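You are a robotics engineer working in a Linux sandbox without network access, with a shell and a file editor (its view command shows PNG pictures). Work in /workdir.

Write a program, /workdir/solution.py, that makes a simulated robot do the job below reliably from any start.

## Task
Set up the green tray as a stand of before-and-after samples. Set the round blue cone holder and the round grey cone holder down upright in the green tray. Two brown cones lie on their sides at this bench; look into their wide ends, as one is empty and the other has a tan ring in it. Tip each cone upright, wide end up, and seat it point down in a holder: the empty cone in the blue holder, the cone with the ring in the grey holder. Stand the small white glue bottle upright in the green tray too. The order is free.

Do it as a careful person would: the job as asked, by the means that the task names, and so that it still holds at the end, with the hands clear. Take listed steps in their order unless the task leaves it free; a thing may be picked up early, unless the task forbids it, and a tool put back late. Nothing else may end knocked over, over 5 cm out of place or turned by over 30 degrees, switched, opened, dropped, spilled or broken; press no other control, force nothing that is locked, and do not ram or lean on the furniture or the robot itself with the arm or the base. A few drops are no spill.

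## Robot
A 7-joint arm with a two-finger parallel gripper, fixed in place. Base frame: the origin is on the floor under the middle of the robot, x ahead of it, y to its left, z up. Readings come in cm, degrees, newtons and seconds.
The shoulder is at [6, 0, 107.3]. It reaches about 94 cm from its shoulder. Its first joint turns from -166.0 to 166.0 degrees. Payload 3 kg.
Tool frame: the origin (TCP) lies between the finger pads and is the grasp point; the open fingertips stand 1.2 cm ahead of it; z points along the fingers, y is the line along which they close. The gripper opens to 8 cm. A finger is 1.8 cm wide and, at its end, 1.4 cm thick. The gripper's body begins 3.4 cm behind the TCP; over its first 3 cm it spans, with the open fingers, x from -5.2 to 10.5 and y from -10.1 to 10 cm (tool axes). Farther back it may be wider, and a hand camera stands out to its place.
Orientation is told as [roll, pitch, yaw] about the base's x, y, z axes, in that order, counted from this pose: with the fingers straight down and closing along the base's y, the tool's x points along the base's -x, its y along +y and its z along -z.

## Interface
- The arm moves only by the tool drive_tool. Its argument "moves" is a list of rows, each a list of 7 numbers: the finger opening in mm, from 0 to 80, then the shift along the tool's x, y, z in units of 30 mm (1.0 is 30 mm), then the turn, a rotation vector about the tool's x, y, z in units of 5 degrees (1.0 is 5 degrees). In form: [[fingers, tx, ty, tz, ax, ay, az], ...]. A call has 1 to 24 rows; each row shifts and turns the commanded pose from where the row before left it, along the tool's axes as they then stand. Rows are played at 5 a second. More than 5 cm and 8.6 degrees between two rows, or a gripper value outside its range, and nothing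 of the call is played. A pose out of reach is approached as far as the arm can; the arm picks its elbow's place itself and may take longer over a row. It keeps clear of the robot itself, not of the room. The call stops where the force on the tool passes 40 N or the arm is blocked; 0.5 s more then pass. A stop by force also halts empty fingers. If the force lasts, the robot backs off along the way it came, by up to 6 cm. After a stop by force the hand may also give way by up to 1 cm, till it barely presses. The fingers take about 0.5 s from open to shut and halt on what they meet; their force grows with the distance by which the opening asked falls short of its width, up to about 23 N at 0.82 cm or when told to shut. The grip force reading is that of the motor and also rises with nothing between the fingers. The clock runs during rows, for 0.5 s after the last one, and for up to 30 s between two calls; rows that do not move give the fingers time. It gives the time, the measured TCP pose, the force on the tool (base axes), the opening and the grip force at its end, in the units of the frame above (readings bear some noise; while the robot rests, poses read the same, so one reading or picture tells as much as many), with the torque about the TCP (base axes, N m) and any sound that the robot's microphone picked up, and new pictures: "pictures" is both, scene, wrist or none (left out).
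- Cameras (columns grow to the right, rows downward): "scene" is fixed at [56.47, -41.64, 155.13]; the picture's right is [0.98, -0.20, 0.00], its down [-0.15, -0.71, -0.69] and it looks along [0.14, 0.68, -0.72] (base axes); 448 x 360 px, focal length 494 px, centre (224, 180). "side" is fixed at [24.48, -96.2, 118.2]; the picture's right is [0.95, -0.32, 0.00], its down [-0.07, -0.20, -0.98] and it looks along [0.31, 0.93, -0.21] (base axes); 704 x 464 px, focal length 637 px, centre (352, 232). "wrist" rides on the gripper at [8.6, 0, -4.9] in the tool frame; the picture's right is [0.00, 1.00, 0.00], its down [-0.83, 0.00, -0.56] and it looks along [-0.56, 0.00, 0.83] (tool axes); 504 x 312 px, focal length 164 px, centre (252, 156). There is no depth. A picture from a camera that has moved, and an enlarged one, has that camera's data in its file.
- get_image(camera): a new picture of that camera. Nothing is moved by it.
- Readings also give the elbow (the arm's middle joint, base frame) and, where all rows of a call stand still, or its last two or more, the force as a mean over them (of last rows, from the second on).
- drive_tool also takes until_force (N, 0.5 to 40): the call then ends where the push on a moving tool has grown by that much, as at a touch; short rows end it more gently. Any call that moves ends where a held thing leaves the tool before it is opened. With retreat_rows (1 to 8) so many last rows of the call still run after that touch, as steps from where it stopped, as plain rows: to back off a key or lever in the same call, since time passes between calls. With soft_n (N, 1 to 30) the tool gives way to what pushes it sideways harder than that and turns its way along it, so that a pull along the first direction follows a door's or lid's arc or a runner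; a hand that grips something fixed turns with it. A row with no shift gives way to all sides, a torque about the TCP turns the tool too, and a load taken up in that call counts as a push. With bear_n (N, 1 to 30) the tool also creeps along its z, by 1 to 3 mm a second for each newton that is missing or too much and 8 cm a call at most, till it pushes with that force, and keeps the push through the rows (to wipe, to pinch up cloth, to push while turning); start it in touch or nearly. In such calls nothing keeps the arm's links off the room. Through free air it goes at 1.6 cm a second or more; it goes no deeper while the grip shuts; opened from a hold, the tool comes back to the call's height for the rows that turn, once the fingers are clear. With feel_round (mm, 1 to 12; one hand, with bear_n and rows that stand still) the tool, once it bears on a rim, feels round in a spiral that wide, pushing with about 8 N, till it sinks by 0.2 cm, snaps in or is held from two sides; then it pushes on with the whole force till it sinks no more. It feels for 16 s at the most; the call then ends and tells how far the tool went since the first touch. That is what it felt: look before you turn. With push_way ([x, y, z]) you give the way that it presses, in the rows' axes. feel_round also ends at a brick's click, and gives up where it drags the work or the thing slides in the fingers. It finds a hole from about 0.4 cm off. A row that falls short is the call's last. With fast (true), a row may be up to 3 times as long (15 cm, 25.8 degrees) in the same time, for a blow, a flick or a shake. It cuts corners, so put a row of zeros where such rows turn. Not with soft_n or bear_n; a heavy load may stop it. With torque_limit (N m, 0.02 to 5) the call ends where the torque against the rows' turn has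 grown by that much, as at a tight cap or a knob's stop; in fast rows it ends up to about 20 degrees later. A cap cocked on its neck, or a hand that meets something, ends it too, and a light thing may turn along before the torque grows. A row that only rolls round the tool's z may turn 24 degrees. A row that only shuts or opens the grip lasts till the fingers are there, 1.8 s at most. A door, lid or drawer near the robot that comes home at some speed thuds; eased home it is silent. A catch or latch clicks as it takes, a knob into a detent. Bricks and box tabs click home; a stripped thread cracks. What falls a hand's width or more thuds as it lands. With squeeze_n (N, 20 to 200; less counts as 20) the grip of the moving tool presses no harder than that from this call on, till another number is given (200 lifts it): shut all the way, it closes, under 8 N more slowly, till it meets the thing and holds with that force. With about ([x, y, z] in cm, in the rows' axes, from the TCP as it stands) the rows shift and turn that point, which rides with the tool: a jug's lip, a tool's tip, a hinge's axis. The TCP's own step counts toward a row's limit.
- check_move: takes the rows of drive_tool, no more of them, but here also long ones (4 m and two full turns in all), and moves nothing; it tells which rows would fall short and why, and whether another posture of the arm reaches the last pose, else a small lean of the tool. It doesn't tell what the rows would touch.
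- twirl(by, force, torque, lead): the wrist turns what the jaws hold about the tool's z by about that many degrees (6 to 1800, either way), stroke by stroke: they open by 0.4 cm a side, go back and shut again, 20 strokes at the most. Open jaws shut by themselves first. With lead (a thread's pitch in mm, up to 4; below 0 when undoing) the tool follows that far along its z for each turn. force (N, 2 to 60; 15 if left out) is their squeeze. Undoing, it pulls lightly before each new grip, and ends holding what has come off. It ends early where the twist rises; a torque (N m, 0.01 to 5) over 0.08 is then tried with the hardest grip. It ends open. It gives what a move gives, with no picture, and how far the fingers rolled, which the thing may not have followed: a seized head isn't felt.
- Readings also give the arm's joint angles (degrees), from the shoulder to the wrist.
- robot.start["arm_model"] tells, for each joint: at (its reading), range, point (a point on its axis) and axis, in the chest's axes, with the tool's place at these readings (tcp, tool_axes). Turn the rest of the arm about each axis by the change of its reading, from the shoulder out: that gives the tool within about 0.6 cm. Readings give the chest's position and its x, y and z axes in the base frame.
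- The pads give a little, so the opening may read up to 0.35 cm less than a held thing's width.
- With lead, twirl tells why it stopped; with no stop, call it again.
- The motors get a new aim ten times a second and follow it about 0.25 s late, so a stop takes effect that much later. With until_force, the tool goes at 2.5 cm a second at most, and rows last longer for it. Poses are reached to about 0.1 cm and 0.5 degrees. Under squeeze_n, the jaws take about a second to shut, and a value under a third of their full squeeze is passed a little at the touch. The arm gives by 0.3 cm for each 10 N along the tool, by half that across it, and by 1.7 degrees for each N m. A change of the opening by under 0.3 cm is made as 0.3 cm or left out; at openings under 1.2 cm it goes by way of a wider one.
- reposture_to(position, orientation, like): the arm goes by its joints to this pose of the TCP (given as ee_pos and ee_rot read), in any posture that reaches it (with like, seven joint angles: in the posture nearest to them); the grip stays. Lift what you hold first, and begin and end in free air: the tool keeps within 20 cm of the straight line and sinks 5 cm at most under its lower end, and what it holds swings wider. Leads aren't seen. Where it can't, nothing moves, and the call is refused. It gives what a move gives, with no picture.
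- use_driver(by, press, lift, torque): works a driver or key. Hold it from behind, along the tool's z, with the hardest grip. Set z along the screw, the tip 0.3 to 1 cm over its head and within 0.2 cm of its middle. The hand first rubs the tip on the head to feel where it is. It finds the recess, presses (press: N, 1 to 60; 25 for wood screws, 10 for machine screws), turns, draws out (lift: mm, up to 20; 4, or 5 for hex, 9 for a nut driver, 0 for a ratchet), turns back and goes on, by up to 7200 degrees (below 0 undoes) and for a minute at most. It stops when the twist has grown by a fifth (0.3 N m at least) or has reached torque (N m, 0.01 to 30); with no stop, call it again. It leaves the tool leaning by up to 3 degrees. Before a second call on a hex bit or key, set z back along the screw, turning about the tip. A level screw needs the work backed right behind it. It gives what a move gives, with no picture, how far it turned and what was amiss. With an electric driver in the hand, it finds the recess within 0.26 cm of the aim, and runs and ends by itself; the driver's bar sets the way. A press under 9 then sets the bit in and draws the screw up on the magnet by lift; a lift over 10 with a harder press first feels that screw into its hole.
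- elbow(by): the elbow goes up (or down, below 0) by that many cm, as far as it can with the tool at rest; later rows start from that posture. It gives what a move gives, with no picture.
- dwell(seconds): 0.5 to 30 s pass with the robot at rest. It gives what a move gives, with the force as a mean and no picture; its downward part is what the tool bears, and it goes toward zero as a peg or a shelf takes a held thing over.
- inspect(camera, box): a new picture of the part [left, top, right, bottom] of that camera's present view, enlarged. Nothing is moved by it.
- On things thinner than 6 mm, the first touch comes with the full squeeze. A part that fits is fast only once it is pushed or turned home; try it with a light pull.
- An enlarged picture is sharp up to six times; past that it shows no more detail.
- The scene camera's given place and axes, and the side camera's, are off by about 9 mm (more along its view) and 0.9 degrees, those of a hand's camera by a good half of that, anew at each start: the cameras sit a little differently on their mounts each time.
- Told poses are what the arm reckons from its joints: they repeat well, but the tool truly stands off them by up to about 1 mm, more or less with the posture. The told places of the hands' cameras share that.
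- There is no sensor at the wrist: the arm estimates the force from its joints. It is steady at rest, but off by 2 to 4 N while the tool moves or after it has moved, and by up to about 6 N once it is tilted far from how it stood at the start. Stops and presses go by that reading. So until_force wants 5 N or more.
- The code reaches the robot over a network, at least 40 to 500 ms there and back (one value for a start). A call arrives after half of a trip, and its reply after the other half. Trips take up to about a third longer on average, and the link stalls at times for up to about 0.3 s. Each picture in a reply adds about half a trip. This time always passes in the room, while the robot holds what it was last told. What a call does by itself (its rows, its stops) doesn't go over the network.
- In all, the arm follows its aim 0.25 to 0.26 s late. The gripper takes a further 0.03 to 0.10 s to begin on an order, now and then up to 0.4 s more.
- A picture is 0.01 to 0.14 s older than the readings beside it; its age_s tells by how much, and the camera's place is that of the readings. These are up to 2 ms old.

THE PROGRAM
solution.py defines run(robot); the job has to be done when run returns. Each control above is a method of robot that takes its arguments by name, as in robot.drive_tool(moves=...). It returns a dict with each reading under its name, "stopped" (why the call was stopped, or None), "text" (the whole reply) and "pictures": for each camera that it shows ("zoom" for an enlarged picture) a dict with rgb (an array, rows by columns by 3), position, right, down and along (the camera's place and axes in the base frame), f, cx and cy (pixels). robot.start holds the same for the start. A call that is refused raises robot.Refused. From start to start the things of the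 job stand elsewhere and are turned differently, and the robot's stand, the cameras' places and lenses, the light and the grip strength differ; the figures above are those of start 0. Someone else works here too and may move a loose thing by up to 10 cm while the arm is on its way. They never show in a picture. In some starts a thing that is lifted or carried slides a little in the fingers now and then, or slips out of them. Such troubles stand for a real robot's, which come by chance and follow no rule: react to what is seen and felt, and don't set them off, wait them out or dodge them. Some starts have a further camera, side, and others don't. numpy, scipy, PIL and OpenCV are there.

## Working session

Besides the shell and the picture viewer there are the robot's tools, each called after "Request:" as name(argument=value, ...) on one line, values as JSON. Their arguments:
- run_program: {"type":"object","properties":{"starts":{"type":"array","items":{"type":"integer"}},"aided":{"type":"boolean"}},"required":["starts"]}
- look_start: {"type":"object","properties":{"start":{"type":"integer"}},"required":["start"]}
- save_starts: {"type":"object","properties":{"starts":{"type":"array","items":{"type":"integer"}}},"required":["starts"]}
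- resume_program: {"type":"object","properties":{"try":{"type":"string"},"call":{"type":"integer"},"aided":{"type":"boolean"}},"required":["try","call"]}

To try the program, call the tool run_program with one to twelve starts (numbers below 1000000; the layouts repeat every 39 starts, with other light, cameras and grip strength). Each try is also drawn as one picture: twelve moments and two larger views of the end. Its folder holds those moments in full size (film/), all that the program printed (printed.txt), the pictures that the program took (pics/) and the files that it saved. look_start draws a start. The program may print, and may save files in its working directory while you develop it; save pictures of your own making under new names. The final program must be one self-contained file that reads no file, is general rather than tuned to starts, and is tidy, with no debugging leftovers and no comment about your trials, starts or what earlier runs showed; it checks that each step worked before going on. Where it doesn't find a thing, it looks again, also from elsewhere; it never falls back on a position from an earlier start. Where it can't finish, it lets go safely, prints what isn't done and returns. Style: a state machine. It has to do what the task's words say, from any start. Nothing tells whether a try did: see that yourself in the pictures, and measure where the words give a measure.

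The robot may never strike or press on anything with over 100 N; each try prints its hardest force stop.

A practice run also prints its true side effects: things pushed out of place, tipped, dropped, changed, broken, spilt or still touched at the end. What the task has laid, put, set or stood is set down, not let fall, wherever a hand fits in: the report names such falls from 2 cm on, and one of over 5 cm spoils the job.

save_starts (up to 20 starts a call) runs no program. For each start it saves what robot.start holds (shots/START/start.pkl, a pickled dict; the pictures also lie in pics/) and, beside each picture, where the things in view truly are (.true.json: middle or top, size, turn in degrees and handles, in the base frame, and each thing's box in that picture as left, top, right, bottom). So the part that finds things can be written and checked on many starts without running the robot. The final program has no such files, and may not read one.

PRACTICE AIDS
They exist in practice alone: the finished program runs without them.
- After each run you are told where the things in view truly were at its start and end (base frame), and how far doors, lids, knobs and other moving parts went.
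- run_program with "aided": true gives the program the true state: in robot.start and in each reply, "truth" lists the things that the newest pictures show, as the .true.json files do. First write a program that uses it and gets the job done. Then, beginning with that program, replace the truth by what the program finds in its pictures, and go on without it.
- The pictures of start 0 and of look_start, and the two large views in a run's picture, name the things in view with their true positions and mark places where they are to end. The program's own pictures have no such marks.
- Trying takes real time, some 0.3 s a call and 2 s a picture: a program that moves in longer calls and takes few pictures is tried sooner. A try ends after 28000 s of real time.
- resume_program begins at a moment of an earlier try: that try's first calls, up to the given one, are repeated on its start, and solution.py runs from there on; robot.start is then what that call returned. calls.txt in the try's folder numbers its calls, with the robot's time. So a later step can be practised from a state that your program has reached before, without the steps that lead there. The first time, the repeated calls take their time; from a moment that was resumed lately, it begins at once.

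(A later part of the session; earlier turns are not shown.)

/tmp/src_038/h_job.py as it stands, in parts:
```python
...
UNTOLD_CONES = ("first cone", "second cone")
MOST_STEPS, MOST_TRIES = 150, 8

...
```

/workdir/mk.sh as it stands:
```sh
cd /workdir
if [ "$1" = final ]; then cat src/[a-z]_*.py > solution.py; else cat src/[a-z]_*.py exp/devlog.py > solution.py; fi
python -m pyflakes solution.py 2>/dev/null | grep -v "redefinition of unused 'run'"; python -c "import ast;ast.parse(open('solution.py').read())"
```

Request:
run_program(starts=[336,337,338,339,340,341,342,343,344,345,346,347], aided=false)

```text
start 336: the program ran to its end; ended at 265 s after 149 calls; force stops 0; side effects: none; picture: runs/038_start336/film.png
truly, at the start (base frame, cm): cone holder middle [85.7, 39.1, 77.6], turned 151.0 degrees; green packing tray top [55.8, 37.5, 75.4], turned -45.0 degrees; cone holder middle [62.9, 16.3, 77.6], turned -45.0 degrees; brown cone middle [70.6, 6.7, 76.8], turned 30.0 degrees; blue cone holder top [85.7, 39.1, 75.5], turned 151.0 degrees; finished cone middle [46.9, 36.2, 77.2], turned 130.0 degrees; grey cone holder top [62.9, 16.3, 75.5], turned -45.0 degrees; glue bottle middle [92.5, -0.5, 80.4], turned -104.0 degrees
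truly, at the end (base frame, cm): cone holder middle [61.7, 43.2, 78.0], turned -145.0 degrees; green packing tray top [55.9, 37.5, 75.4], turned -45.0 degrees; cone holder middle [54.0, 27.5, 78.0], turned -90.0 degrees; brown cone middle [61.7, 43.2, 80.8], turned 95.0 degrees; blue cone holder top [61.7, 43.2, 75.9], turned -145.0 degrees; finished cone middle [54.1, 27.5, 80.8], turned -150.0 degrees; grey cone holder top [54.0, 27.5, 75.9], turned -90.0 degrees; glue bottle middle [59.4, 33.3, 80.8], turned -139.0 degrees; green packing tray middle [55.9, 37.5, 77.5], turned -45.0 degrees; black backpack middle [42.7, 62.8, 82.5], turned -45.0 degrees; tied cable coil middle [67.5, 61.9, 75.8], turned -105.0 degrees; orange box middle [81.8, 67.7, 117.0], turned -39.0 degrees; marker pen middle [71.9, 75.5, 115.4], turned -49.0 degrees; blue label box middle [89.1, 61.6, 115.9], turned -39.0 degrees; marker pen middle [96.4, 50.5, 115.4], turned -42.0 degrees
truly, parts that move: drill feed lever turns from 0 (shut) to 75 (open) degrees: -0 at the start, -0 to -0 on the way, -0 at the end
The stand of samples is set up.

start 337: the program ran to its end; ended at 257 s after 151 calls; force stops 0; side effects: glue tipped; picture: runs/038_start337/film.png
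truly, at the start (base frame, cm): cone holder middle [45.1, 67.9, 77.6], turned 115.0 degrees; green packing tray top [13.0, 66.0, 75.4], turned 0.0 degrees; cone holder middle [33.0, 56.0, 77.6], turned 0.0 degrees; brown cone middle [45.2, 54.6, 76.8], turned 75.0 degrees; blue cone holder top [45.1, 67.9, 75.5], turned 115.0 degrees; finished cone middle [7.6, 58.7, 77.2], turned 175.0 degrees; grey cone holder top [33.0, 56.0, 75.5], turned 0.0 degrees; glue bottle middle [66.2, 61.4, 80.4], turned 86.0 degrees; black backpack middle [-14.2, 74.6, 82.5], turned 0.0 degrees; green packing tray middle [13.0, 66.0, 77.5], turned 0.0 degrees; backpack strap middle [-11.2, 48.6, 67.6]; drill feed lever middle [-35.3, 68.7, 111.5], turned to -0.0 degrees (shut 0.0, open 75.0); drill switch middle [-42.0, 57.8, 106.4], turned to -12.0 degrees (shut -12.0, open 12.0); backpack strap middle [-19.7, 48.5, 64.6]; drill quill middle [-42.0, 63.0, 102.0], slid to -0.0 (shut 0.0, open 4.6); drill chuck middle [-42.0, 63.0, 95.0], turned to 0.0 degrees (shut 0.0, open 360.0)
truly, at the end (base frame, cm): cone holder middle [12.9, 57.7, 78.0], turned -164.0 degrees; green packing tray top [13.0, 66.0, 75.4], turned 0.0 degrees; cone holder middle [12.9, 74.2, 78.0], turned 85.0 degrees; brown cone middle [12.9, 57.7, 80.8], turned 136.0 degrees; blue cone holder top [12.9, 57.7, 75.9], turned -164.0 degrees; finished cone middle [12.9, 74.2, 80.8], turned 145.0 degrees; grey cone holder top [12.9, 74.2, 75.9], turned 85.0 degrees; glue bottle middle [53.4, 64.1, 76.0], turned 88.0 degrees; tan ring middle [74.0, 56.6, 77.1], turned -74.0 degrees; tan ring middle [73.6, 58.5, 77.5], turned -117.0 degrees; tan ring middle [74.6, 53.6, 75.8], turned 169.0 degrees; tan ring middle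 [74.0, 63.5, 77.3], turned -169.0 degrees; tan ring middle [74.3, 63.9, 75.8], turned -62.0 degrees
truly, parts that move: drill feed lever turns from 0 (shut) to 75 (open) degrees: -0 at the start, -0 to -0 on the way, -0 at the end; drill switch turns from -12 (shut) to 12 (open) degrees: -12 at the start, -12 to -12 on the way, -12 at the end; drill quill slides from 0 (shut) to 46 (open) mm: -0 at the start, -0 to -0 on the way, -0 at the end; drill chuck turns from 0 (shut) to 360 (open) degrees: 0 at the start, 0 to 0 on the way, 0 at the end
The glue bottle slipped out of the fingers.
Not in place: glue bottle

start 338: the program ran to its end; ended at 226 s after 125 calls; force stops 0; side effects: none; picture: runs/038_start338/film.png
truly, at the start (base frame, cm): cone holder middle [91.2, 24.2, 77.6], turned 126.0 degrees; green packing tray top [59.4, 41.0, 75.4], turned -45.0 degrees; cone holder middle [66.5, 19.8, 77.6], turned -45.0 degrees; brown cone middle [74.2, 10.2, 76.8], turned 30.0 degrees; blue cone holder top [91.2, 24.2, 75.5], turned 126.0 degrees; finished cone middle [50.4, 39.7, 77.2], turned 130.0 degrees; grey cone holder top [66.5, 19.8, 75.5], turned -45.0 degrees; glue bottle middle [91.0, 9.0, 80.4], turned 175.0 degrees; green packing tray middle [59.4, 41.0, 77.5], turned -45.0 degrees; backpack strap middle [29.9, 45.8, 67.6]; black backpack middle [46.3, 66.3, 82.5], turned -45.0 degrees
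truly, at the end (base frame, cm): cone holder middle [53.7, 35.1, 78.0], turned -23.0 degrees; green packing tray top [59.4, 41.0, 75.4], turned -45.0 degrees; cone holder middle [61.5, 50.7, 78.0], turned -77.0 degrees; brown cone middle [53.7, 35.1, 80.8], turned 97.0 degrees; blue cone holder top [53.7, 35.1, 75.9], turned -23.0 degrees; finished cone middle [61.5, 50.7, 80.8], turned 163.0 degrees; grey cone holder top [61.5, 50.7, 75.9], turned -77.0 degrees; glue bottle middle [63.5, 37.0, 80.8], turned -24.0 degrees; green packing tray middle [59.4, 41.0, 77.5], turned -45.0 degrees; black backpack middle [46.3, 66.3, 82.5], turned -45.0 degrees; tied cable coil middle [71.1, 65.4, 75.8], turned -105.0 degrees; orange box middle [85.3, 71.2, 117.0], turned -39.0 degrees; marker pen middle [75.4, 79.0, 115.4], turned -49.0 degrees; blue label box middle [92.6, 65.1, 115.9], turned -39.0 degrees; marker pen middle [99.9, 54.0, 115.4], turned -42.0 degrees
truly, parts that move: drill feed lever turns from 0 (shut) to 75 (open) degrees: -0 at the start, -0 to -0 on the way, -0 at the end
The stand of samples is set up.

start 339: the program ran to its end; ended at 246 s after 129 calls; force stops 0; side effects: none; picture: runs/038_start339/film.png
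truly, at the start (base frame, cm): cone holder middle [75.6, 45.4, 77.6], turned 27.0 degrees; green packing tray top [53.3, 35.1, 75.4], turned 136.0 degrees; cone holder middle [62.9, 16.3, 77.6], turned -45.0 degrees; brown cone middle [70.6, 6.7, 76.8], turned 30.0 degrees; blue cone holder top [75.6, 45.4, 75.5], turned 27.0 degrees; finished cone middle [62.3, 36.6, 77.2], turned -49.0 degrees; grey cone holder top [62.9, 16.3, 75.5], turned -45.0 degrees; glue bottle middle [82.9, -6.3, 80.4], turned 79.0 degrees
truly, at the end (base frame, cm): cone holder middle [59.1, 41.1, 78.0], turned 39.0 degrees; green packing tray top [53.3, 35.1, 75.4], turned 136.0 degrees; cone holder middle [47.7, 29.4, 78.0], turned 36.0 degrees; brown cone middle [59.1, 41.1, 80.8], turned 99.0 degrees; blue cone holder top [59.1, 41.1, 75.9], turned 39.0 degrees; finished cone middle [47.7, 29.4, 80.8], turned -84.0 degrees; glue bottle middle [57.2, 31.2, 80.8], turned -131.0 degrees; green packing tray middle [53.3, 35.1, 77.5], turned 136.0 degrees; black backpack middle [42.7, 62.8, 82.5], turned -45.0 degrees; tied cable coil middle [67.5, 61.9, 75.8], turned -105.0 degrees; marker pen middle [71.9, 75.5, 115.4], turned -49.0 degrees; orange box middle [81.8, 67.7, 117.0], turned -39.0 degrees
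truly, parts that move: drill feed lever turns from 0 (shut) to 75 (open) degrees: -0 at the start, -0 to -0 on the way, -0 at the end
The stand of samples is set up.

start 340: the program ran to its end; ended at 247 s after 131 calls; force stops 0; side effects: none; picture: runs/038_start340/film.png
truly, at the start (base frame, cm): cone holder middle [40.6, 72.5, 77.6], turned 31.0 degrees; green packing tray top [13.0, 66.0, 75.4], turned 0.0 degrees; cone holder middle [33.3, 59.5, 77.6], turned 91.0 degrees; brown cone middle [45.2, 54.6, 76.8], turned 75.0 degrees; blue cone holder top [40.6, 72.5, 75.5], turned 31.0 degrees; finished cone middle [7.6, 58.7, 77.2], turned 175.0 degrees; grey cone holder top [33.3, 59.5, 75.5], turned 91.0 degrees; glue bottle middle [56.1, 64.8, 80.4], turned 16.0 degrees
truly, at the end (base frame, cm): cone holder middle [12.9, 74.2, 78.0], turned 21.0 degrees; green packing tray top [13.0, 66.0, 75.4], turned 0.0 degrees; cone holder middle [18.7, 57.9, 78.0], turned -161.0 degrees; brown cone middle [12.9, 74.2, 80.8], turned 141.0 degrees; blue cone holder top [12.9, 74.2, 75.9], turned 21.0 degrees; finished cone middle [18.7, 57.9, 80.8], turned -101.0 degrees; grey cone holder top [18.7, 57.9, 75.9], turned -161.0 degrees; glue bottle middle [7.5, 65.9, 80.8], turned -159.0 degrees; green packing tray middle [13.0, 66.0, 77.5], turned 0.0 degrees; black backpack middle [-14.2, 74.6, 82.5], turned 0.0 degrees; tied cable coil middle [4.0, 91.5, 75.8], turned -60.0 degrees; orange box middle [10.0, 105.7, 117.0], turned 6.0 degrees; marker pen middle [-2.5, 104.2, 115.4], turned -4.0 degrees; blue label box middle [19.5, 106.5, 115.9], turned 6.0 degrees; marker pen middle [32.5, 103.8, 115.4], turned 3.0 degrees
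truly, parts that move: drill feed lever turns from 0 (shut) to 75 (open) degrees: -0 at the start, -0 to -0 on the way, -0 at the end
The stand of samples is set up.

start 341: the program ran to its end; ended at 285 s after 157 calls; force stops 0; side effects: none; picture: runs/038_start341/film.png
truly, at the start (base frame, cm): cone holder middle [34.8, 86.0, 77.6], turned 43.0 degrees; green packing tray top [13.0, 71.0, 75.4], turned 0.0 degrees; cone holder middle [33.0, 61.0, 77.6], turned 0.0 degrees; brown cone middle [45.2, 59.6, 76.8], turned 75.0 degrees; blue cone holder top [34.8, 86.0, 75.5], turned 43.0 degrees; finished cone middle [7.6, 63.7, 77.2], turned 175.0 degrees; grey cone holder top [33.0, 61.0, 75.5], turned 0.0 degrees; glue bottle middle [48.8, 75.5, 80.4], turned -158.0 degrees; green packing tray middle [13.0, 71.0, 77.5], turned 0.0 degrees; backpack strap middle [-11.2, 53.6, 67.6]
truly, at the end (base frame, cm): cone holder middle [12.9, 62.6, 78.0], turned 83.0 degrees; green packing tray top [13.0, 71.0, 75.4], turned 0.0 degrees; cone holder middle [7.5, 78.9, 78.0], turned 20.0 degrees; brown cone middle [12.9, 62.6, 80.8], turned 143.0 degrees; finished cone middle [7.5, 78.9, 80.8], turned -160.0 degrees; grey cone holder top [7.5, 78.9, 75.9], turned 20.0 degrees; glue bottle middle [13.0, 71.0, 80.8], turned -117.0 degrees; green packing tray middle [13.0, 71.0, 77.5], turned 0.0 degrees; black backpack middle [-14.2, 79.6, 82.5], turned 0.0 degrees; tied cable coil middle [4.0, 96.5, 75.8], turned -60.0 degrees; orange box middle [10.0, 110.7, 117.0], turned 6.0 degrees; marker pen middle [-2.5, 109.2, 115.4], turned -4.0 degrees; blue label box middle [19.5, 111.5, 115.9], turned 6.0 degrees
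truly, parts that move: drill feed lever turns from 0 (shut) to 75 (open) degrees: -0 at the start, -0 to -0 on the way, -0 at the end
The stand of samples is set up.

start 342: the program ran to its end; ended at 301 s after 170 calls; force stops 0; side effects: none; picture: runs/038_start342/film.png
truly, at the start (base frame, cm): cone holder middle [92.2, 17.0, 77.6], turned 1.0 degrees; green packing tray top [56.6, 38.5, 75.4], turned -47.0 degrees; cone holder middle [74.0, 23.8, 77.6], turned 136.0 degrees; brown cone middle [70.6, 6.6, 76.8], turned 30.0 degrees; blue cone holder top [92.2, 17.0, 75.5], turned 1.0 degrees; finished cone middle [47.5, 37.4, 77.2], turned 128.0 degrees; grey cone holder top [74.0, 23.8, 75.5], turned 136.0 degrees; glue bottle middle [80.2, -4.2, 80.4], turned 55.0 degrees; black backpack middle [42.7, 62.8, 82.5], turned -45.0 degrees; green packing tray middle [56.6, 38.5, 77.5], turned -47.0 degrees; backpack strap middle [26.4, 42.3, 67.6]; drill feed lever middle [23.6, 73.5, 111.5], turned to -0.0 degrees (shut 0.0, open 75.0); drill switch middle [11.1, 70.5, 106.4], turned to -12.0 degrees (shut -12.0, open 12.0); drill quill middle [14.8, 74.2, 102.0], slid to -0.0 (shut 0.0, open 4.6); backpack strap middle [20.3, 48.2, 64.6]; tied cable coil middle [67.5, 61.9, 75.8], turned -105.0 degrees
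truly, at the end (base frame, cm): cone holder middle [50.3, 32.9, 78.0], turned -150.0 degrees; green packing tray top [56.6, 38.5, 75.4], turned -47.0 degrees; cone holder middle [58.6, 48.4, 78.0], turned 159.0 degrees; brown cone middle [50.3, 32.9, 80.8], turned 90.0 degrees; blue cone holder top [50.3, 32.9, 75.9], turned -150.0 degrees; finished cone middle [58.6, 48.4, 80.8], turned 159.0 degrees; grey cone holder top [58.6, 48.4, 75.9], turned 159.0 degrees; glue bottle middle [60.3, 34.3, 80.8], turned 99.0 degrees; green packing tray middle [56.6, 38.5, 77.5], turned -47.0 degrees; black backpack middle [42.7, 62.8, 82.5], turned -45.0 degrees; marker pen middle [71.9, 75.4, 115.4], turned -49.0 degrees; orange box middle [81.8, 67.7, 117.0], turned -39.0 degrees; tied cable coil middle [67.5, 61.9, 75.8], turned -105.0 degrees; blue label box middle [89.1, 61.5, 115.9], turned -39.0 degrees; marker pen middle [96.4, 50.4, 115.4], turned -42.0 degrees; drill feed lever middle [23.6, 73.5, 111.5], turned to -0.0 degrees (shut 0.0, open 75.0)
truly, parts that move: drill feed lever turns from 0 (shut) to 75 (open) degrees: -0 at the start, -0 to -0 on the way, -0 at the end; drill switch turns from -12 (shut) to 12 (open) degrees: -12 at the start, -12 to -12 on the way, -12 at the end; drill quill slides from 0 (shut) to 46 (open) mm: -0 at the start, -0 to -0 on the way, -0 at the end
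The stand of samples is set up.

start 343: the program ran to its end; ended at 572 s after 297 calls; force stops 2, the hardest at 55 N; side effects: none; picture: runs/038_start343/film.png
truly, at the start (base frame, cm): cone holder middle [89.4, 35.1, 77.6], turned 83.0 degrees; green packing tray top [55.9, 37.5, 75.4], turned -45.0 degrees; cone holder middle [62.9, 16.3, 77.6], turned -45.0 degrees; brown cone middle [70.6, 6.6, 76.8], turned 30.0 degrees; blue cone holder top [89.4, 35.1, 75.5], turned 83.0 degrees; finished cone middle [46.9, 36.1, 77.2], turned 130.0 degrees; grey cone holder top [62.9, 16.3, 75.5], turned -45.0 degrees; glue bottle middle [99.4, 5.8, 80.4], turned -50.0 degrees; black backpack middle [42.7, 62.8, 82.5], turned -45.0 degrees; drill switch middle [11.1, 70.5, 106.4], turned to -12.0 degrees (shut -12.0, open 12.0); drill quill middle [14.8, 74.2, 102.0], slid to -0.0 (shut 0.0, open 4.6); green packing tray middle [55.9, 37.5, 77.5], turned -45.0 degrees; drill chuck middle [14.8, 74.2, 95.0], turned to 0.0 degrees (shut 0.0, open 360.0); backpack strap middle [26.4, 42.3, 67.6]
truly, at the end (base frame, cm): cone holder middle [55.8, 37.8, 78.0], turned -92.0 degrees; green packing tray top [53.9, 36.6, 75.4], turned -51.0 degrees; cone holder middle [48.7, 27.4, 78.0], turned -85.0 degrees; brown cone middle [55.8, 37.8, 80.8], turned -32.0 degrees; blue cone holder top [55.8, 37.8, 75.9], turned -92.0 degrees; finished cone middle [48.7, 27.4, 80.8], turned -144.0 degrees; grey cone holder top [48.7, 27.4, 75.9], turned -85.0 degrees; glue bottle middle [99.4, 5.8, 80.4], turned -50.0 degrees; tan ring middle [93.4, -10.7, 77.5], turned -162.0 degrees; tan ring middle [92.3, -12.3, 77.1], turned -119.0 degrees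; tan ring middle [90.6, -14.9, 75.8], turned 124.0 degrees; tan ring middle [97.2, -7.5, 77.3], turned 146.0 degrees; tan ring middle [97.7, -7.4, 75.8], turned -107.0 degrees; tan ring middle [101.9, -2.8, 78.4], turned 155.0 degrees; tan ring middle [104.2, -1.6, 81.0], turned 56.0 degrees
truly, parts that move: drill switch turns from -12 (shut) to 12 (open) degrees: -12 at the start, -12 to -12 on the way, -12 at the end; drill quill slides from 0 (shut) to 46 (open) mm: -0 at the start, -0 to -0 on the way, -0 at the end; drill chuck turns from 0 (shut) to 360 (open) degrees: 0 at the start, 0 to 0 on the way, 0 at the end; drill feed lever turns from 0 (shut) to 75 (open) degrees: -0 at the start, -0 to -0 on the way, -0 at the end
The ring cone is not to be found.
The grey holder is not to be found.
The ring cone is not to be found.
Not in place: grey holder, ring cone, glue bottle

start 344: the program ran to its end; ended at 229 s after 133 calls; force stops 0; side effects: none; picture: runs/038_start344/film.png
truly, at the start (base frame, cm): cone holder middle [40.6, 77.6, 77.6], turned -122.0 degrees; green packing tray top [13.0, 66.0, 75.4], turned 0.0 degrees; cone holder middle [33.0, 56.0, 77.6], turned 0.0 degrees; brown cone middle [45.2, 54.6, 76.8], turned 75.0 degrees; blue cone holder top [40.6, 77.6, 75.5], turned -122.0 degrees; finished cone middle [7.6, 58.7, 77.2], turned 175.0 degrees; grey cone holder top [33.0, 56.0, 75.5], turned 0.0 degrees; glue bottle middle [52.5, 70.9, 80.4], turned -157.0 degrees; green packing tray middle [13.0, 66.0, 77.5], turned 0.0 degrees; black backpack middle [-14.2, 74.6, 82.5], turned 0.0 degrees
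truly, at the end (base frame, cm): cone holder middle [12.8, 74.1, 78.0], turned -103.0 degrees; green packing tray top [13.0, 66.0, 75.4], turned 0.0 degrees; cone holder middle [18.5, 57.9, 78.0], turned 137.0 degrees; brown cone middle [12.8, 74.1, 80.8], turned 137.0 degrees; blue cone holder top [12.8, 74.1, 75.9], turned -103.0 degrees; finished cone middle [18.5, 57.9, 80.8], turned -103.0 degrees; grey cone holder top [18.5, 57.9, 75.9], turned 137.0 degrees; glue bottle middle [6.6, 66.3, 80.8], turned -45.0 degrees; green packing tray middle [13.0, 66.0, 77.5], turned 0.0 degrees; black backpack middle [-14.2, 74.6, 82.5], turned 0.0 degrees; tied cable coil middle [4.0, 91.5, 75.8], turned -60.0 degrees; marker pen middle [-2.5, 104.2, 115.4], turned -4.0 degrees; orange box middle [10.0, 105.7, 117.0], turned 6.0 degrees; blue label box middle [19.5, 106.5, 115.9], turned 6.0 degrees; drill feed lever middle [-35.3, 68.7, 111.5], turned to -0.0 degrees (shut 0.0, open 75.0)
truly, parts that move: drill feed lever turns from 0 (shut) to 75 (open) degrees: -0 at the start, -0 to -0 on the way, -0 at the end
The stand of samples is set up.

start 345: the program ran to its end; ended at 239 s after 134 calls; force stops 0; side effects: none; picture: runs/038_start345/film.png
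truly, at the start (base frame, cm): cone holder middle [41.0, 79.3, 77.6], turned -10.0 degrees; green packing tray top [13.0, 66.0, 75.4], turned 0.0 degrees; cone holder middle [33.0, 56.0, 77.6], turned 0.0 degrees; brown cone middle [45.2, 54.6, 76.8], turned 75.0 degrees; blue cone holder top [41.0, 79.3, 75.5], turned -10.0 degrees; finished cone middle [7.6, 58.7, 77.2], turned 175.0 degrees; grey cone holder top [33.0, 56.0, 75.5], turned 0.0 degrees; glue bottle middle [55.7, 58.7, 80.4], turned 30.0 degrees
truly, at the end (base frame, cm): cone holder middle [12.9, 74.1, 78.0], turned 29.0 degrees; green packing tray top [13.0, 66.0, 75.4], turned 0.0 degrees; cone holder middle [18.5, 57.9, 78.0], turned 20.0 degrees; brown cone middle [12.9, 74.1, 80.8], turned 150.0 degrees; blue cone holder top [12.9, 74.1, 75.9], turned 29.0 degrees; finished cone middle [18.5, 57.9, 80.8], turned -100.0 degrees; grey cone holder top [18.5, 57.9, 75.9], turned 20.0 degrees; glue bottle middle [7.2, 65.9, 80.8], turned 148.0 degrees; green packing tray middle [13.0, 66.0, 77.5], turned 0.0 degrees; black backpack middle [-14.2, 74.6, 82.5], turned 0.0 degrees; tied cable coil middle [4.0, 91.5, 75.8], turned -60.0 degrees; marker pen middle [-2.5, 104.2, 115.4], turned -4.0 degrees; orange box middle [10.0, 105.7, 117.0], turned 6.0 degrees; blue label box middle [19.5, 106.5, 115.9], turned 6.0 degrees; drill feed lever middle [-35.3, 68.7, 111.5], turned to -0.0 degrees (shut 0.0, open 75.0)
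truly, parts that move: drill feed lever turns from 0 (shut) to 75 (open) degrees: -0 at the start, -0 to -0 on the way, -0 at the end
The stand of samples is set up.

start 346: the program ran to its end; ended at 1557 s after 884 calls; force stops 1, the hardest at 40 N; side effects: glue tipped; picture: runs/038_start346/film.png
truly, at the start (base frame, cm): cone holder middle [52.0, 67.1, 77.6], turned -3.0 degrees; green packing tray top [13.0, 66.0, 75.4], turned 0.0 degrees; cone holder middle [33.0, 56.0, 77.6], turned 0.0 degrees; brown cone middle [45.2, 54.6, 76.8], turned 75.0 degrees; blue cone holder top [52.0, 67.1, 75.5], turned -3.0 degrees; finished cone middle [7.6, 58.7, 77.2], turned 175.0 degrees; grey cone holder top [33.0, 56.0, 75.5], turned 0.0 degrees; glue bottle middle [60.7, 51.8, 80.4], turned -70.0 degrees; backpack strap middle [-11.2, 48.6, 67.6]; green packing tray middle [13.0, 66.0, 77.5], turned 0.0 degrees; black backpack middle [-14.2, 74.6, 82.5], turned 0.0 degrees; backpack strap middle [-19.7, 48.5, 64.6]
truly, at the end (base frame, cm): cone holder middle [52.0, 67.1, 77.6], turned -3.0 degrees; green packing tray top [13.0, 66.0, 75.4], turned 0.0 degrees; cone holder middle [33.0, 56.0, 77.6], turned 0.0 degrees; brown cone middle [45.2, 54.6, 76.8], turned 75.0 degrees; blue cone holder top [52.0, 67.1, 75.5], turned -3.0 degrees; finished cone middle [7.6, 58.7, 77.2], turned 175.0 degrees; grey cone holder top [33.0, 56.0, 75.5], turned 0.0 degrees; glue bottle middle [63.4, 58.5, 76.0], turned -11.0 degrees; tan ring middle [74.0, 56.6, 77.1], turned -74.0 degrees; tan ring middle [73.6, 58.5, 77.5], turned -117.0 degrees; tan ring middle [74.6, 53.6, 75.8], turned 169.0 degrees
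truly, parts that move: drill quill slides from 0 (shut) to 46 (open) mm: -0 at the start, -0 to -0 on the way, -0 at the end; drill chuck turns from 0 (shut) to 360 (open) degrees: 0 at the start, 0 to 0 on the way, 0 at the end; drill feed lever turns from 0 (shut) to 75 (open) degrees: -0 at the start, -0 to -0 on the way, -0 at the end; drill switch turns from -12 (shut) to 12 (open) degrees: -12 at the start, -12 to -12 on the way, -12 at the end
The blue holder is not to be found.
The blue holder is not to be found.
Not in place: grey holder, ring cone, blue holder, empty cone, glue bottle

start 347: the program ran to its end; ended at 303 s after 146 calls; force stops 0; side effects: none; picture: runs/038_start347/film.png
truly, at the start (base frame, cm): cone holder middle [94.4, 15.3, 77.6], turned -136.0 degrees; green packing tray top [55.9, 37.5, 75.4], turned -45.0 degrees; cone holder middle [61.7, 15.9, 77.6], turned 44.0 degrees; brown cone middle [70.6, 6.6, 76.8], turned 30.0 degrees; blue cone holder top [94.4, 15.3, 75.5], turned -136.0 degrees; finished cone middle [46.9, 36.1, 77.2], turned 130.0 degrees; grey cone holder top [61.7, 15.9, 75.5], turned 44.0 degrees; glue bottle middle [92.9, 1.3, 80.4], turned 169.0 degrees; green packing tray middle [55.9, 37.5, 77.5], turned -45.0 degrees; black backpack middle [42.7, 62.8, 82.5], turned -45.0 degrees
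truly, at the end (base frame, cm): cone holder middle [56.0, 37.9, 78.0], turned -76.0 degrees; green packing tray top [55.9, 37.5, 75.4], turned -45.0 degrees; cone holder middle [57.8, 47.4, 78.0], turned 44.0 degrees; brown cone middle [56.0, 37.9, 80.8], turned 104.0 degrees; blue cone holder top [56.0, 37.9, 75.9], turned -76.0 degrees; finished cone middle [57.8, 47.4, 80.8], turned 164.0 degrees; grey cone holder top [57.8, 47.4, 75.9], turned 44.0 degrees; glue bottle middle [50.0, 31.7, 80.8], turned -129.0 degrees; green packing tray middle [55.9, 37.5, 77.5], turned -45.0 degrees; black backpack middle [42.7, 62.8, 82.5], turned -45.0 degrees; tied cable coil middle [67.5, 61.9, 75.8], turned -105.0 degrees; orange box middle [81.8, 67.7, 117.0], turned -39.0 degrees; marker pen middle [71.9, 75.4, 115.4], turned -49.0 degrees; blue label box middle [89.1, 61.5, 115.9], turned -39.0 degrees; marker pen middle [96.4, 50.4, 115.4], turned -42.0 degrees
truly, parts that move: drill feed lever turns from 0 (shut) to 75 (open) degrees: -0 at the start, -0 to -0 on the way, -0 at the end
The stand of samples is set up.
```

View /workdir/runs/038_start346/film.png

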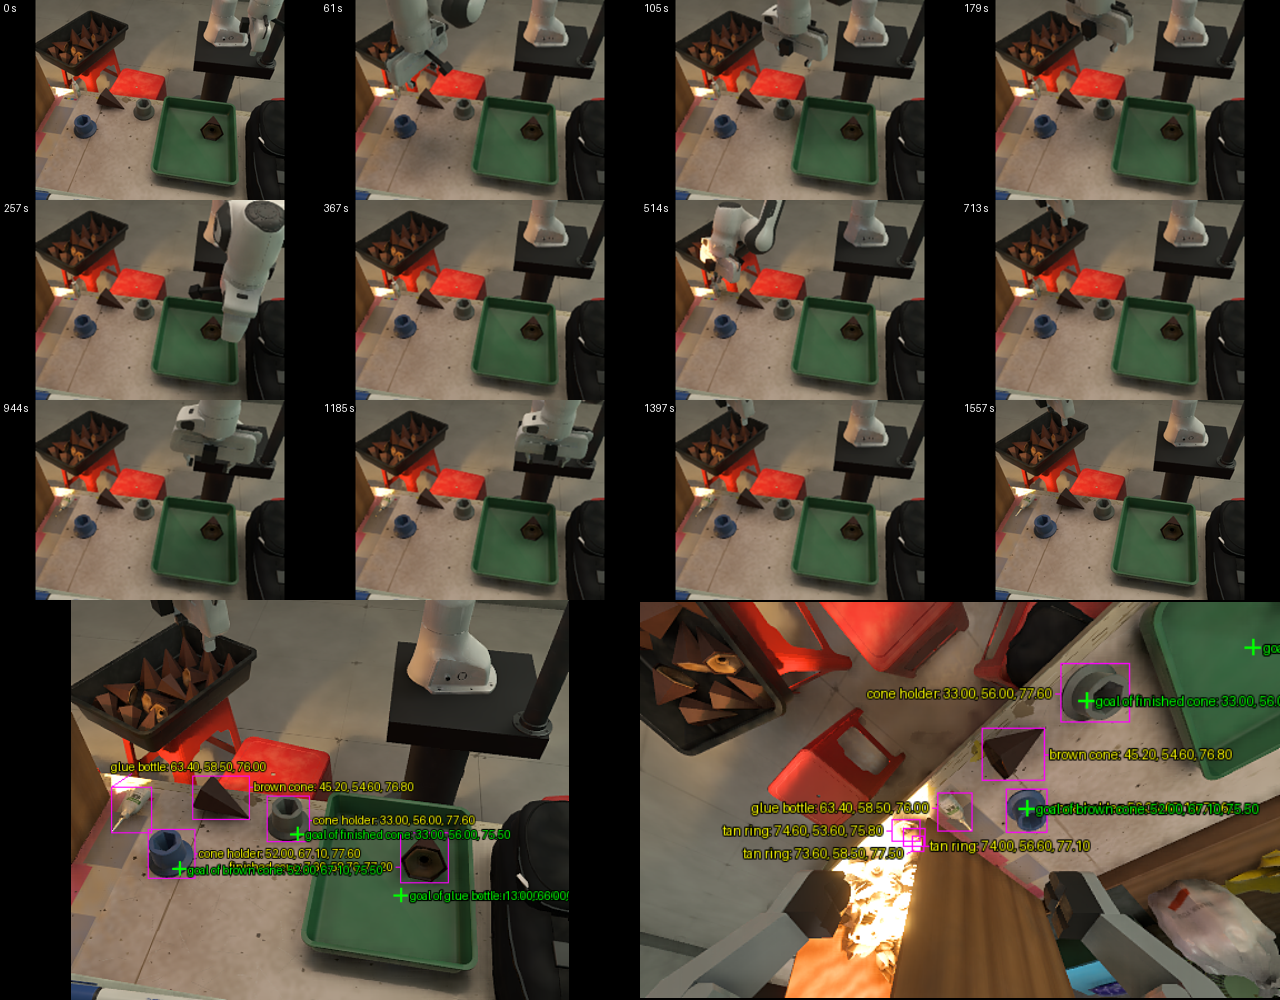

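View /workdir/runs/038_start343/film.png

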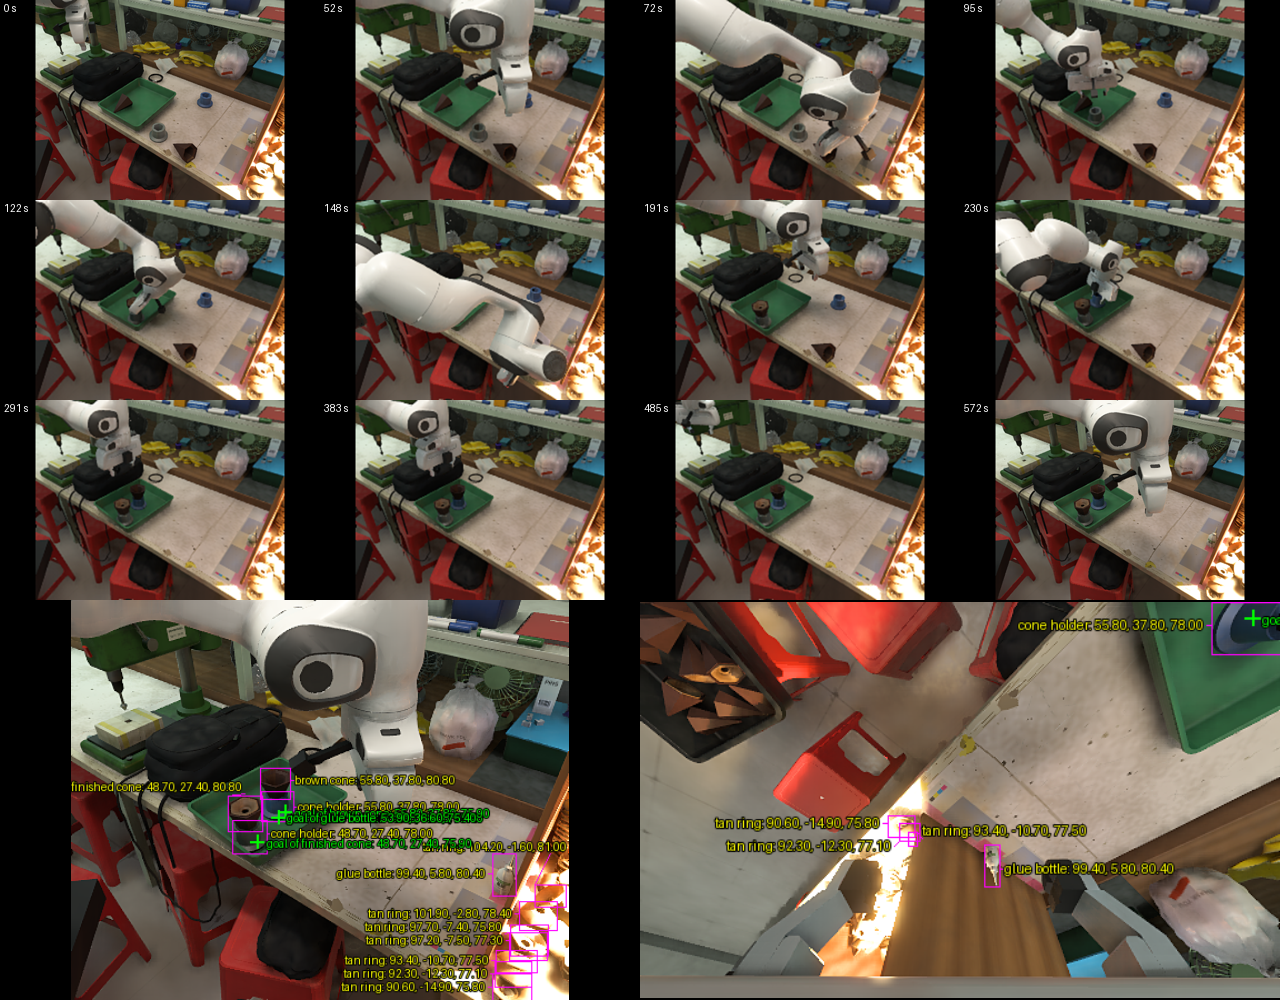

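View /workdir/runs/038_start337/film.png

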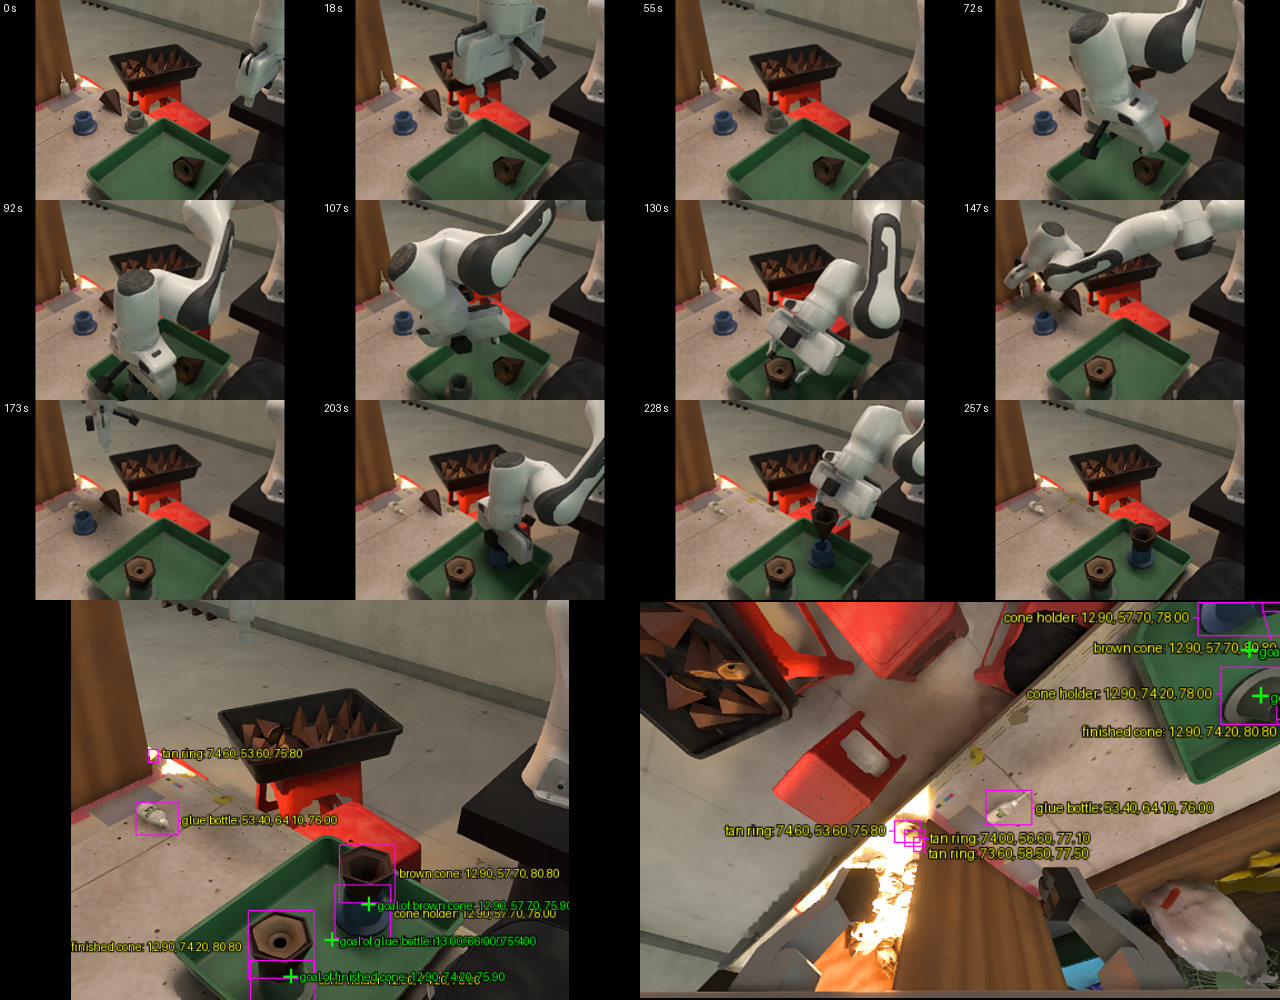

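```bash
cd /workdir; sed -i 's/^MOST_STEPS, MOST_TRIES = 150, 8/&/' src/h_job.py; bash mk.sh; sed -i 's/MOST_STEPS, MOST_TRIES = 150, 8/MOST_STEPS, MOST_TRIES = 45, 8/' solution.py; grep -n "MOST_STEPS" solution.py
```

```text
1452:MOST_STEPS, MOST_TRIES = 45, 8
1476:        for _ in range(MOST_STEPS):
```

Request:
run_program(starts=[346,343,337], aided=true)

```text
start 346: the program ran to its end; ended at 244 s after 133 calls; force stops 0; side effects: none; picture: runs/039_start346/film.png
truly, at the start (base frame, cm): cone holder middle [52.0, 67.1, 77.6], turned -3.0 degrees; green packing tray top [13.0, 66.0, 75.4], turned 0.0 degrees; cone holder middle [33.0, 56.0, 77.6], turned 0.0 degrees; brown cone middle [45.2, 54.6, 76.8], turned 75.0 degrees; blue cone holder top [52.0, 67.1, 75.5], turned -3.0 degrees; finished cone middle [7.6, 58.7, 77.2], turned 175.0 degrees; grey cone holder top [33.0, 56.0, 75.5], turned 0.0 degrees; glue bottle middle [60.7, 51.8, 80.4], turned -70.0 degrees; backpack strap middle [-11.2, 48.6, 67.6]; green packing tray middle [13.0, 66.0, 77.5], turned 0.0 degrees; black backpack middle [-14.2, 74.6, 82.5], turned 0.0 degrees; backpack strap middle [-19.7, 48.5, 64.6]
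truly, at the end (base frame, cm): cone holder middle [12.9, 74.2, 78.0], turned 24.0 degrees; green packing tray top [13.0, 66.0, 75.4], turned 0.0 degrees; cone holder middle [18.5, 58.0, 78.0], turned 139.0 degrees; brown cone middle [12.9, 74.2, 80.8], turned 144.0 degrees; blue cone holder top [12.9, 74.2, 75.9], turned 24.0 degrees; finished cone middle [18.5, 58.0, 80.8], turned -101.0 degrees; grey cone holder top [18.5, 58.0, 75.9], turned 139.0 degrees; glue bottle middle [7.3, 66.0, 80.8], turned 24.0 degrees; green packing tray middle [13.0, 66.0, 77.5], turned 0.0 degrees; black backpack middle [-14.2, 74.6, 82.5], turned 0.0 degrees; tied cable coil middle [4.0, 91.5, 75.8], turned -60.0 degrees; orange box middle [10.0, 105.7, 117.0], turned 6.0 degrees; marker pen middle [-2.5, 104.2, 115.4], turned -4.0 degrees; blue label box middle [19.5, 106.5, 115.9], turned 6.0 degrees; marker pen middle [32.5, 103.8, 115.4], turned 3.0 degrees
The stand of samples is set up.

start 343: the program ran to its end; ended at 236 s after 136 calls; force stops 0; side effects: none; picture: runs/039_start343/film.png
truly, at the start (base frame, cm): cone holder middle [89.4, 35.1, 77.6], turned 83.0 degrees; green packing tray top [55.9, 37.5, 75.4], turned -45.0 degrees; cone holder middle [62.9, 16.3, 77.6], turned -45.0 degrees; brown cone middle [70.6, 6.6, 76.8], turned 30.0 degrees; blue cone holder top [89.4, 35.1, 75.5], turned 83.0 degrees; finished cone middle [46.9, 36.1, 77.2], turned 130.0 degrees; grey cone holder top [62.9, 16.3, 75.5], turned -45.0 degrees; glue bottle middle [99.4, 5.8, 80.4], turned -50.0 degrees; black backpack middle [42.7, 62.8, 82.5], turned -45.0 degrees; drill switch middle [11.1, 70.5, 106.4], turned to -12.0 degrees (shut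 -12.0, open 12.0); drill quill middle [14.8, 74.2, 102.0], slid to -0.0 (shut 0.0, open 4.6); green packing tray middle [55.9, 37.5, 77.5], turned -45.0 degrees; drill chuck middle [14.8, 74.2, 95.0], turned to 0.0 degrees (shut 0.0, open 360.0); backpack strap middle [26.4, 42.3, 67.6]
truly, at the end (base frame, cm): cone holder middle [61.4, 43.5, 78.0], turned 99.0 degrees; cone holder middle [54.0, 27.7, 78.0], turned -91.0 degrees; brown cone middle [61.4, 43.5, 80.8], turned 99.0 degrees; blue cone holder top [61.4, 43.5, 75.9], turned 99.0 degrees; finished cone middle [54.0, 27.7, 80.8], turned -151.0 degrees; grey cone holder top [54.0, 27.7, 75.9], turned -91.0 degrees; glue bottle middle [99.4, 5.8, 80.4], turned -50.0 degrees; tan ring middle [93.4, -10.7, 77.5], turned -162.0 degrees; tan ring middle [92.3, -12.3, 77.1], turned -119.0 degrees; tan ring middle [90.6, -14.9, 75.8], turned 124.0 degrees; tan ring middle [97.2, -7.5, 77.3], turned 146.0 degrees; tan ring middle [97.7, -7.4, 75.8], turned -107.0 degrees; tan ring middle [101.9, -2.8, 78.4], turned 155.0 degrees; tan ring middle [104.2, -1.6, 81.0], turned 56.0 degrees
truly, parts that move: drill switch turns from -12 (shut) to 12 (open) degrees: -12 at the start, -12 to -12 on the way, -12 at the end; drill quill slides from 0 (shut) to 46 (open) mm: -0 at the start, -0 to -0 on the way, -0 at the end; drill chuck turns from 0 (shut) to 360 (open) degrees: 0 at the start, 0 to 0 on the way, 0 at the end
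Not in place: glue bottle

start 337: the program ran to its end; ended at 324 s after 174 calls; force stops 0; side effects: none; picture: runs/039_start337/film.png
truly, at the start (base frame, cm): cone holder middle [45.1, 67.9, 77.6], turned 115.0 degrees; green packing tray top [13.0, 66.0, 75.4], turned 0.0 degrees; cone holder middle [33.0, 56.0, 77.6], turned 0.0 degrees; brown cone middle [45.2, 54.6, 76.8], turned 75.0 degrees; blue cone holder top [45.1, 67.9, 75.5], turned 115.0 degrees; finished cone middle [7.6, 58.7, 77.2], turned 175.0 degrees; grey cone holder top [33.0, 56.0, 75.5], turned 0.0 degrees; glue bottle middle [66.2, 61.4, 80.4], turned 86.0 degrees; black backpack middle [-14.2, 74.6, 82.5], turned 0.0 degrees; green packing tray middle [13.0, 66.0, 77.5], turned 0.0 degrees; backpack strap middle [-11.2, 48.6, 67.6]; drill feed lever middle [-35.3, 68.7, 111.5], turned to -0.0 degrees (shut 0.0, open 75.0); drill switch middle [-42.0, 57.8, 106.4], turned to -12.0 degrees (shut -12.0, open 12.0); backpack strap middle [-19.7, 48.5, 64.6]; drill quill middle [-42.0, 63.0, 102.0], slid to -0.0 (shut 0.0, open 4.6); drill chuck middle [-42.0, 63.0, 95.0], turned to 0.0 degrees (shut 0.0, open 360.0)
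truly, at the end (base frame, cm): cone holder middle [45.0, 67.8, 77.6], turned 109.0 degrees; green packing tray top [13.0, 66.0, 75.4], turned 0.0 degrees; cone holder middle [13.2, 73.8, 78.0], turned 84.0 degrees; brown cone middle [45.2, 54.6, 76.8], turned 75.0 degrees; blue cone holder top [45.0, 67.8, 75.5], turned 109.0 degrees; finished cone middle [13.2, 73.8, 80.8], turned 144.0 degrees; grey cone holder top [13.2, 73.8, 75.9], turned 84.0 degrees; glue bottle middle [18.5, 65.9, 80.8], turned -175.0 degrees; tan ring middle [74.8, 72.6, 81.0], turned 101.0 degrees; tan ring middle [74.0, 70.1, 78.4], turned -160.0 degrees; tan ring middle [74.0, 70.1, 77.2], turned -158.0 degrees; tan ring middle [74.0, 63.5, 77.3], turned -169.0 degrees; tan ring middle [73.9, 58.6, 77.5], turned -110.0 degrees; tan ring middle [74.3, 63.9, 75.8], turned -62.0 degrees; tan ring middle [74.6, 56.9, 77.0], turned -69.0 degrees; tan ring middle [75.1, 80.1, 78.5], turned -79.0 degrees
truly, parts that move: drill feed lever turns from 0 (shut) to 75 (open) degrees: -0 at the start, -0 to -0 on the way, -0 at the end; drill switch turns from -12 (shut) to 12 (open) degrees: -12 at the start, -12 to -12 on the way, -12 at the end; drill quill slides from 0 (shut) to 46 (open) mm: -0 at the start, -0 to -0 on the way, -0 at the end; drill chuck turns from 0 (shut) to 360 (open) degrees: 0 at the start, 0 to 0 on the way, 0 at the end
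The glue bottle slipped out of the fingers.
The glue bottle slipped out of the fingers.
Not in place: blue holder, empty cone
```

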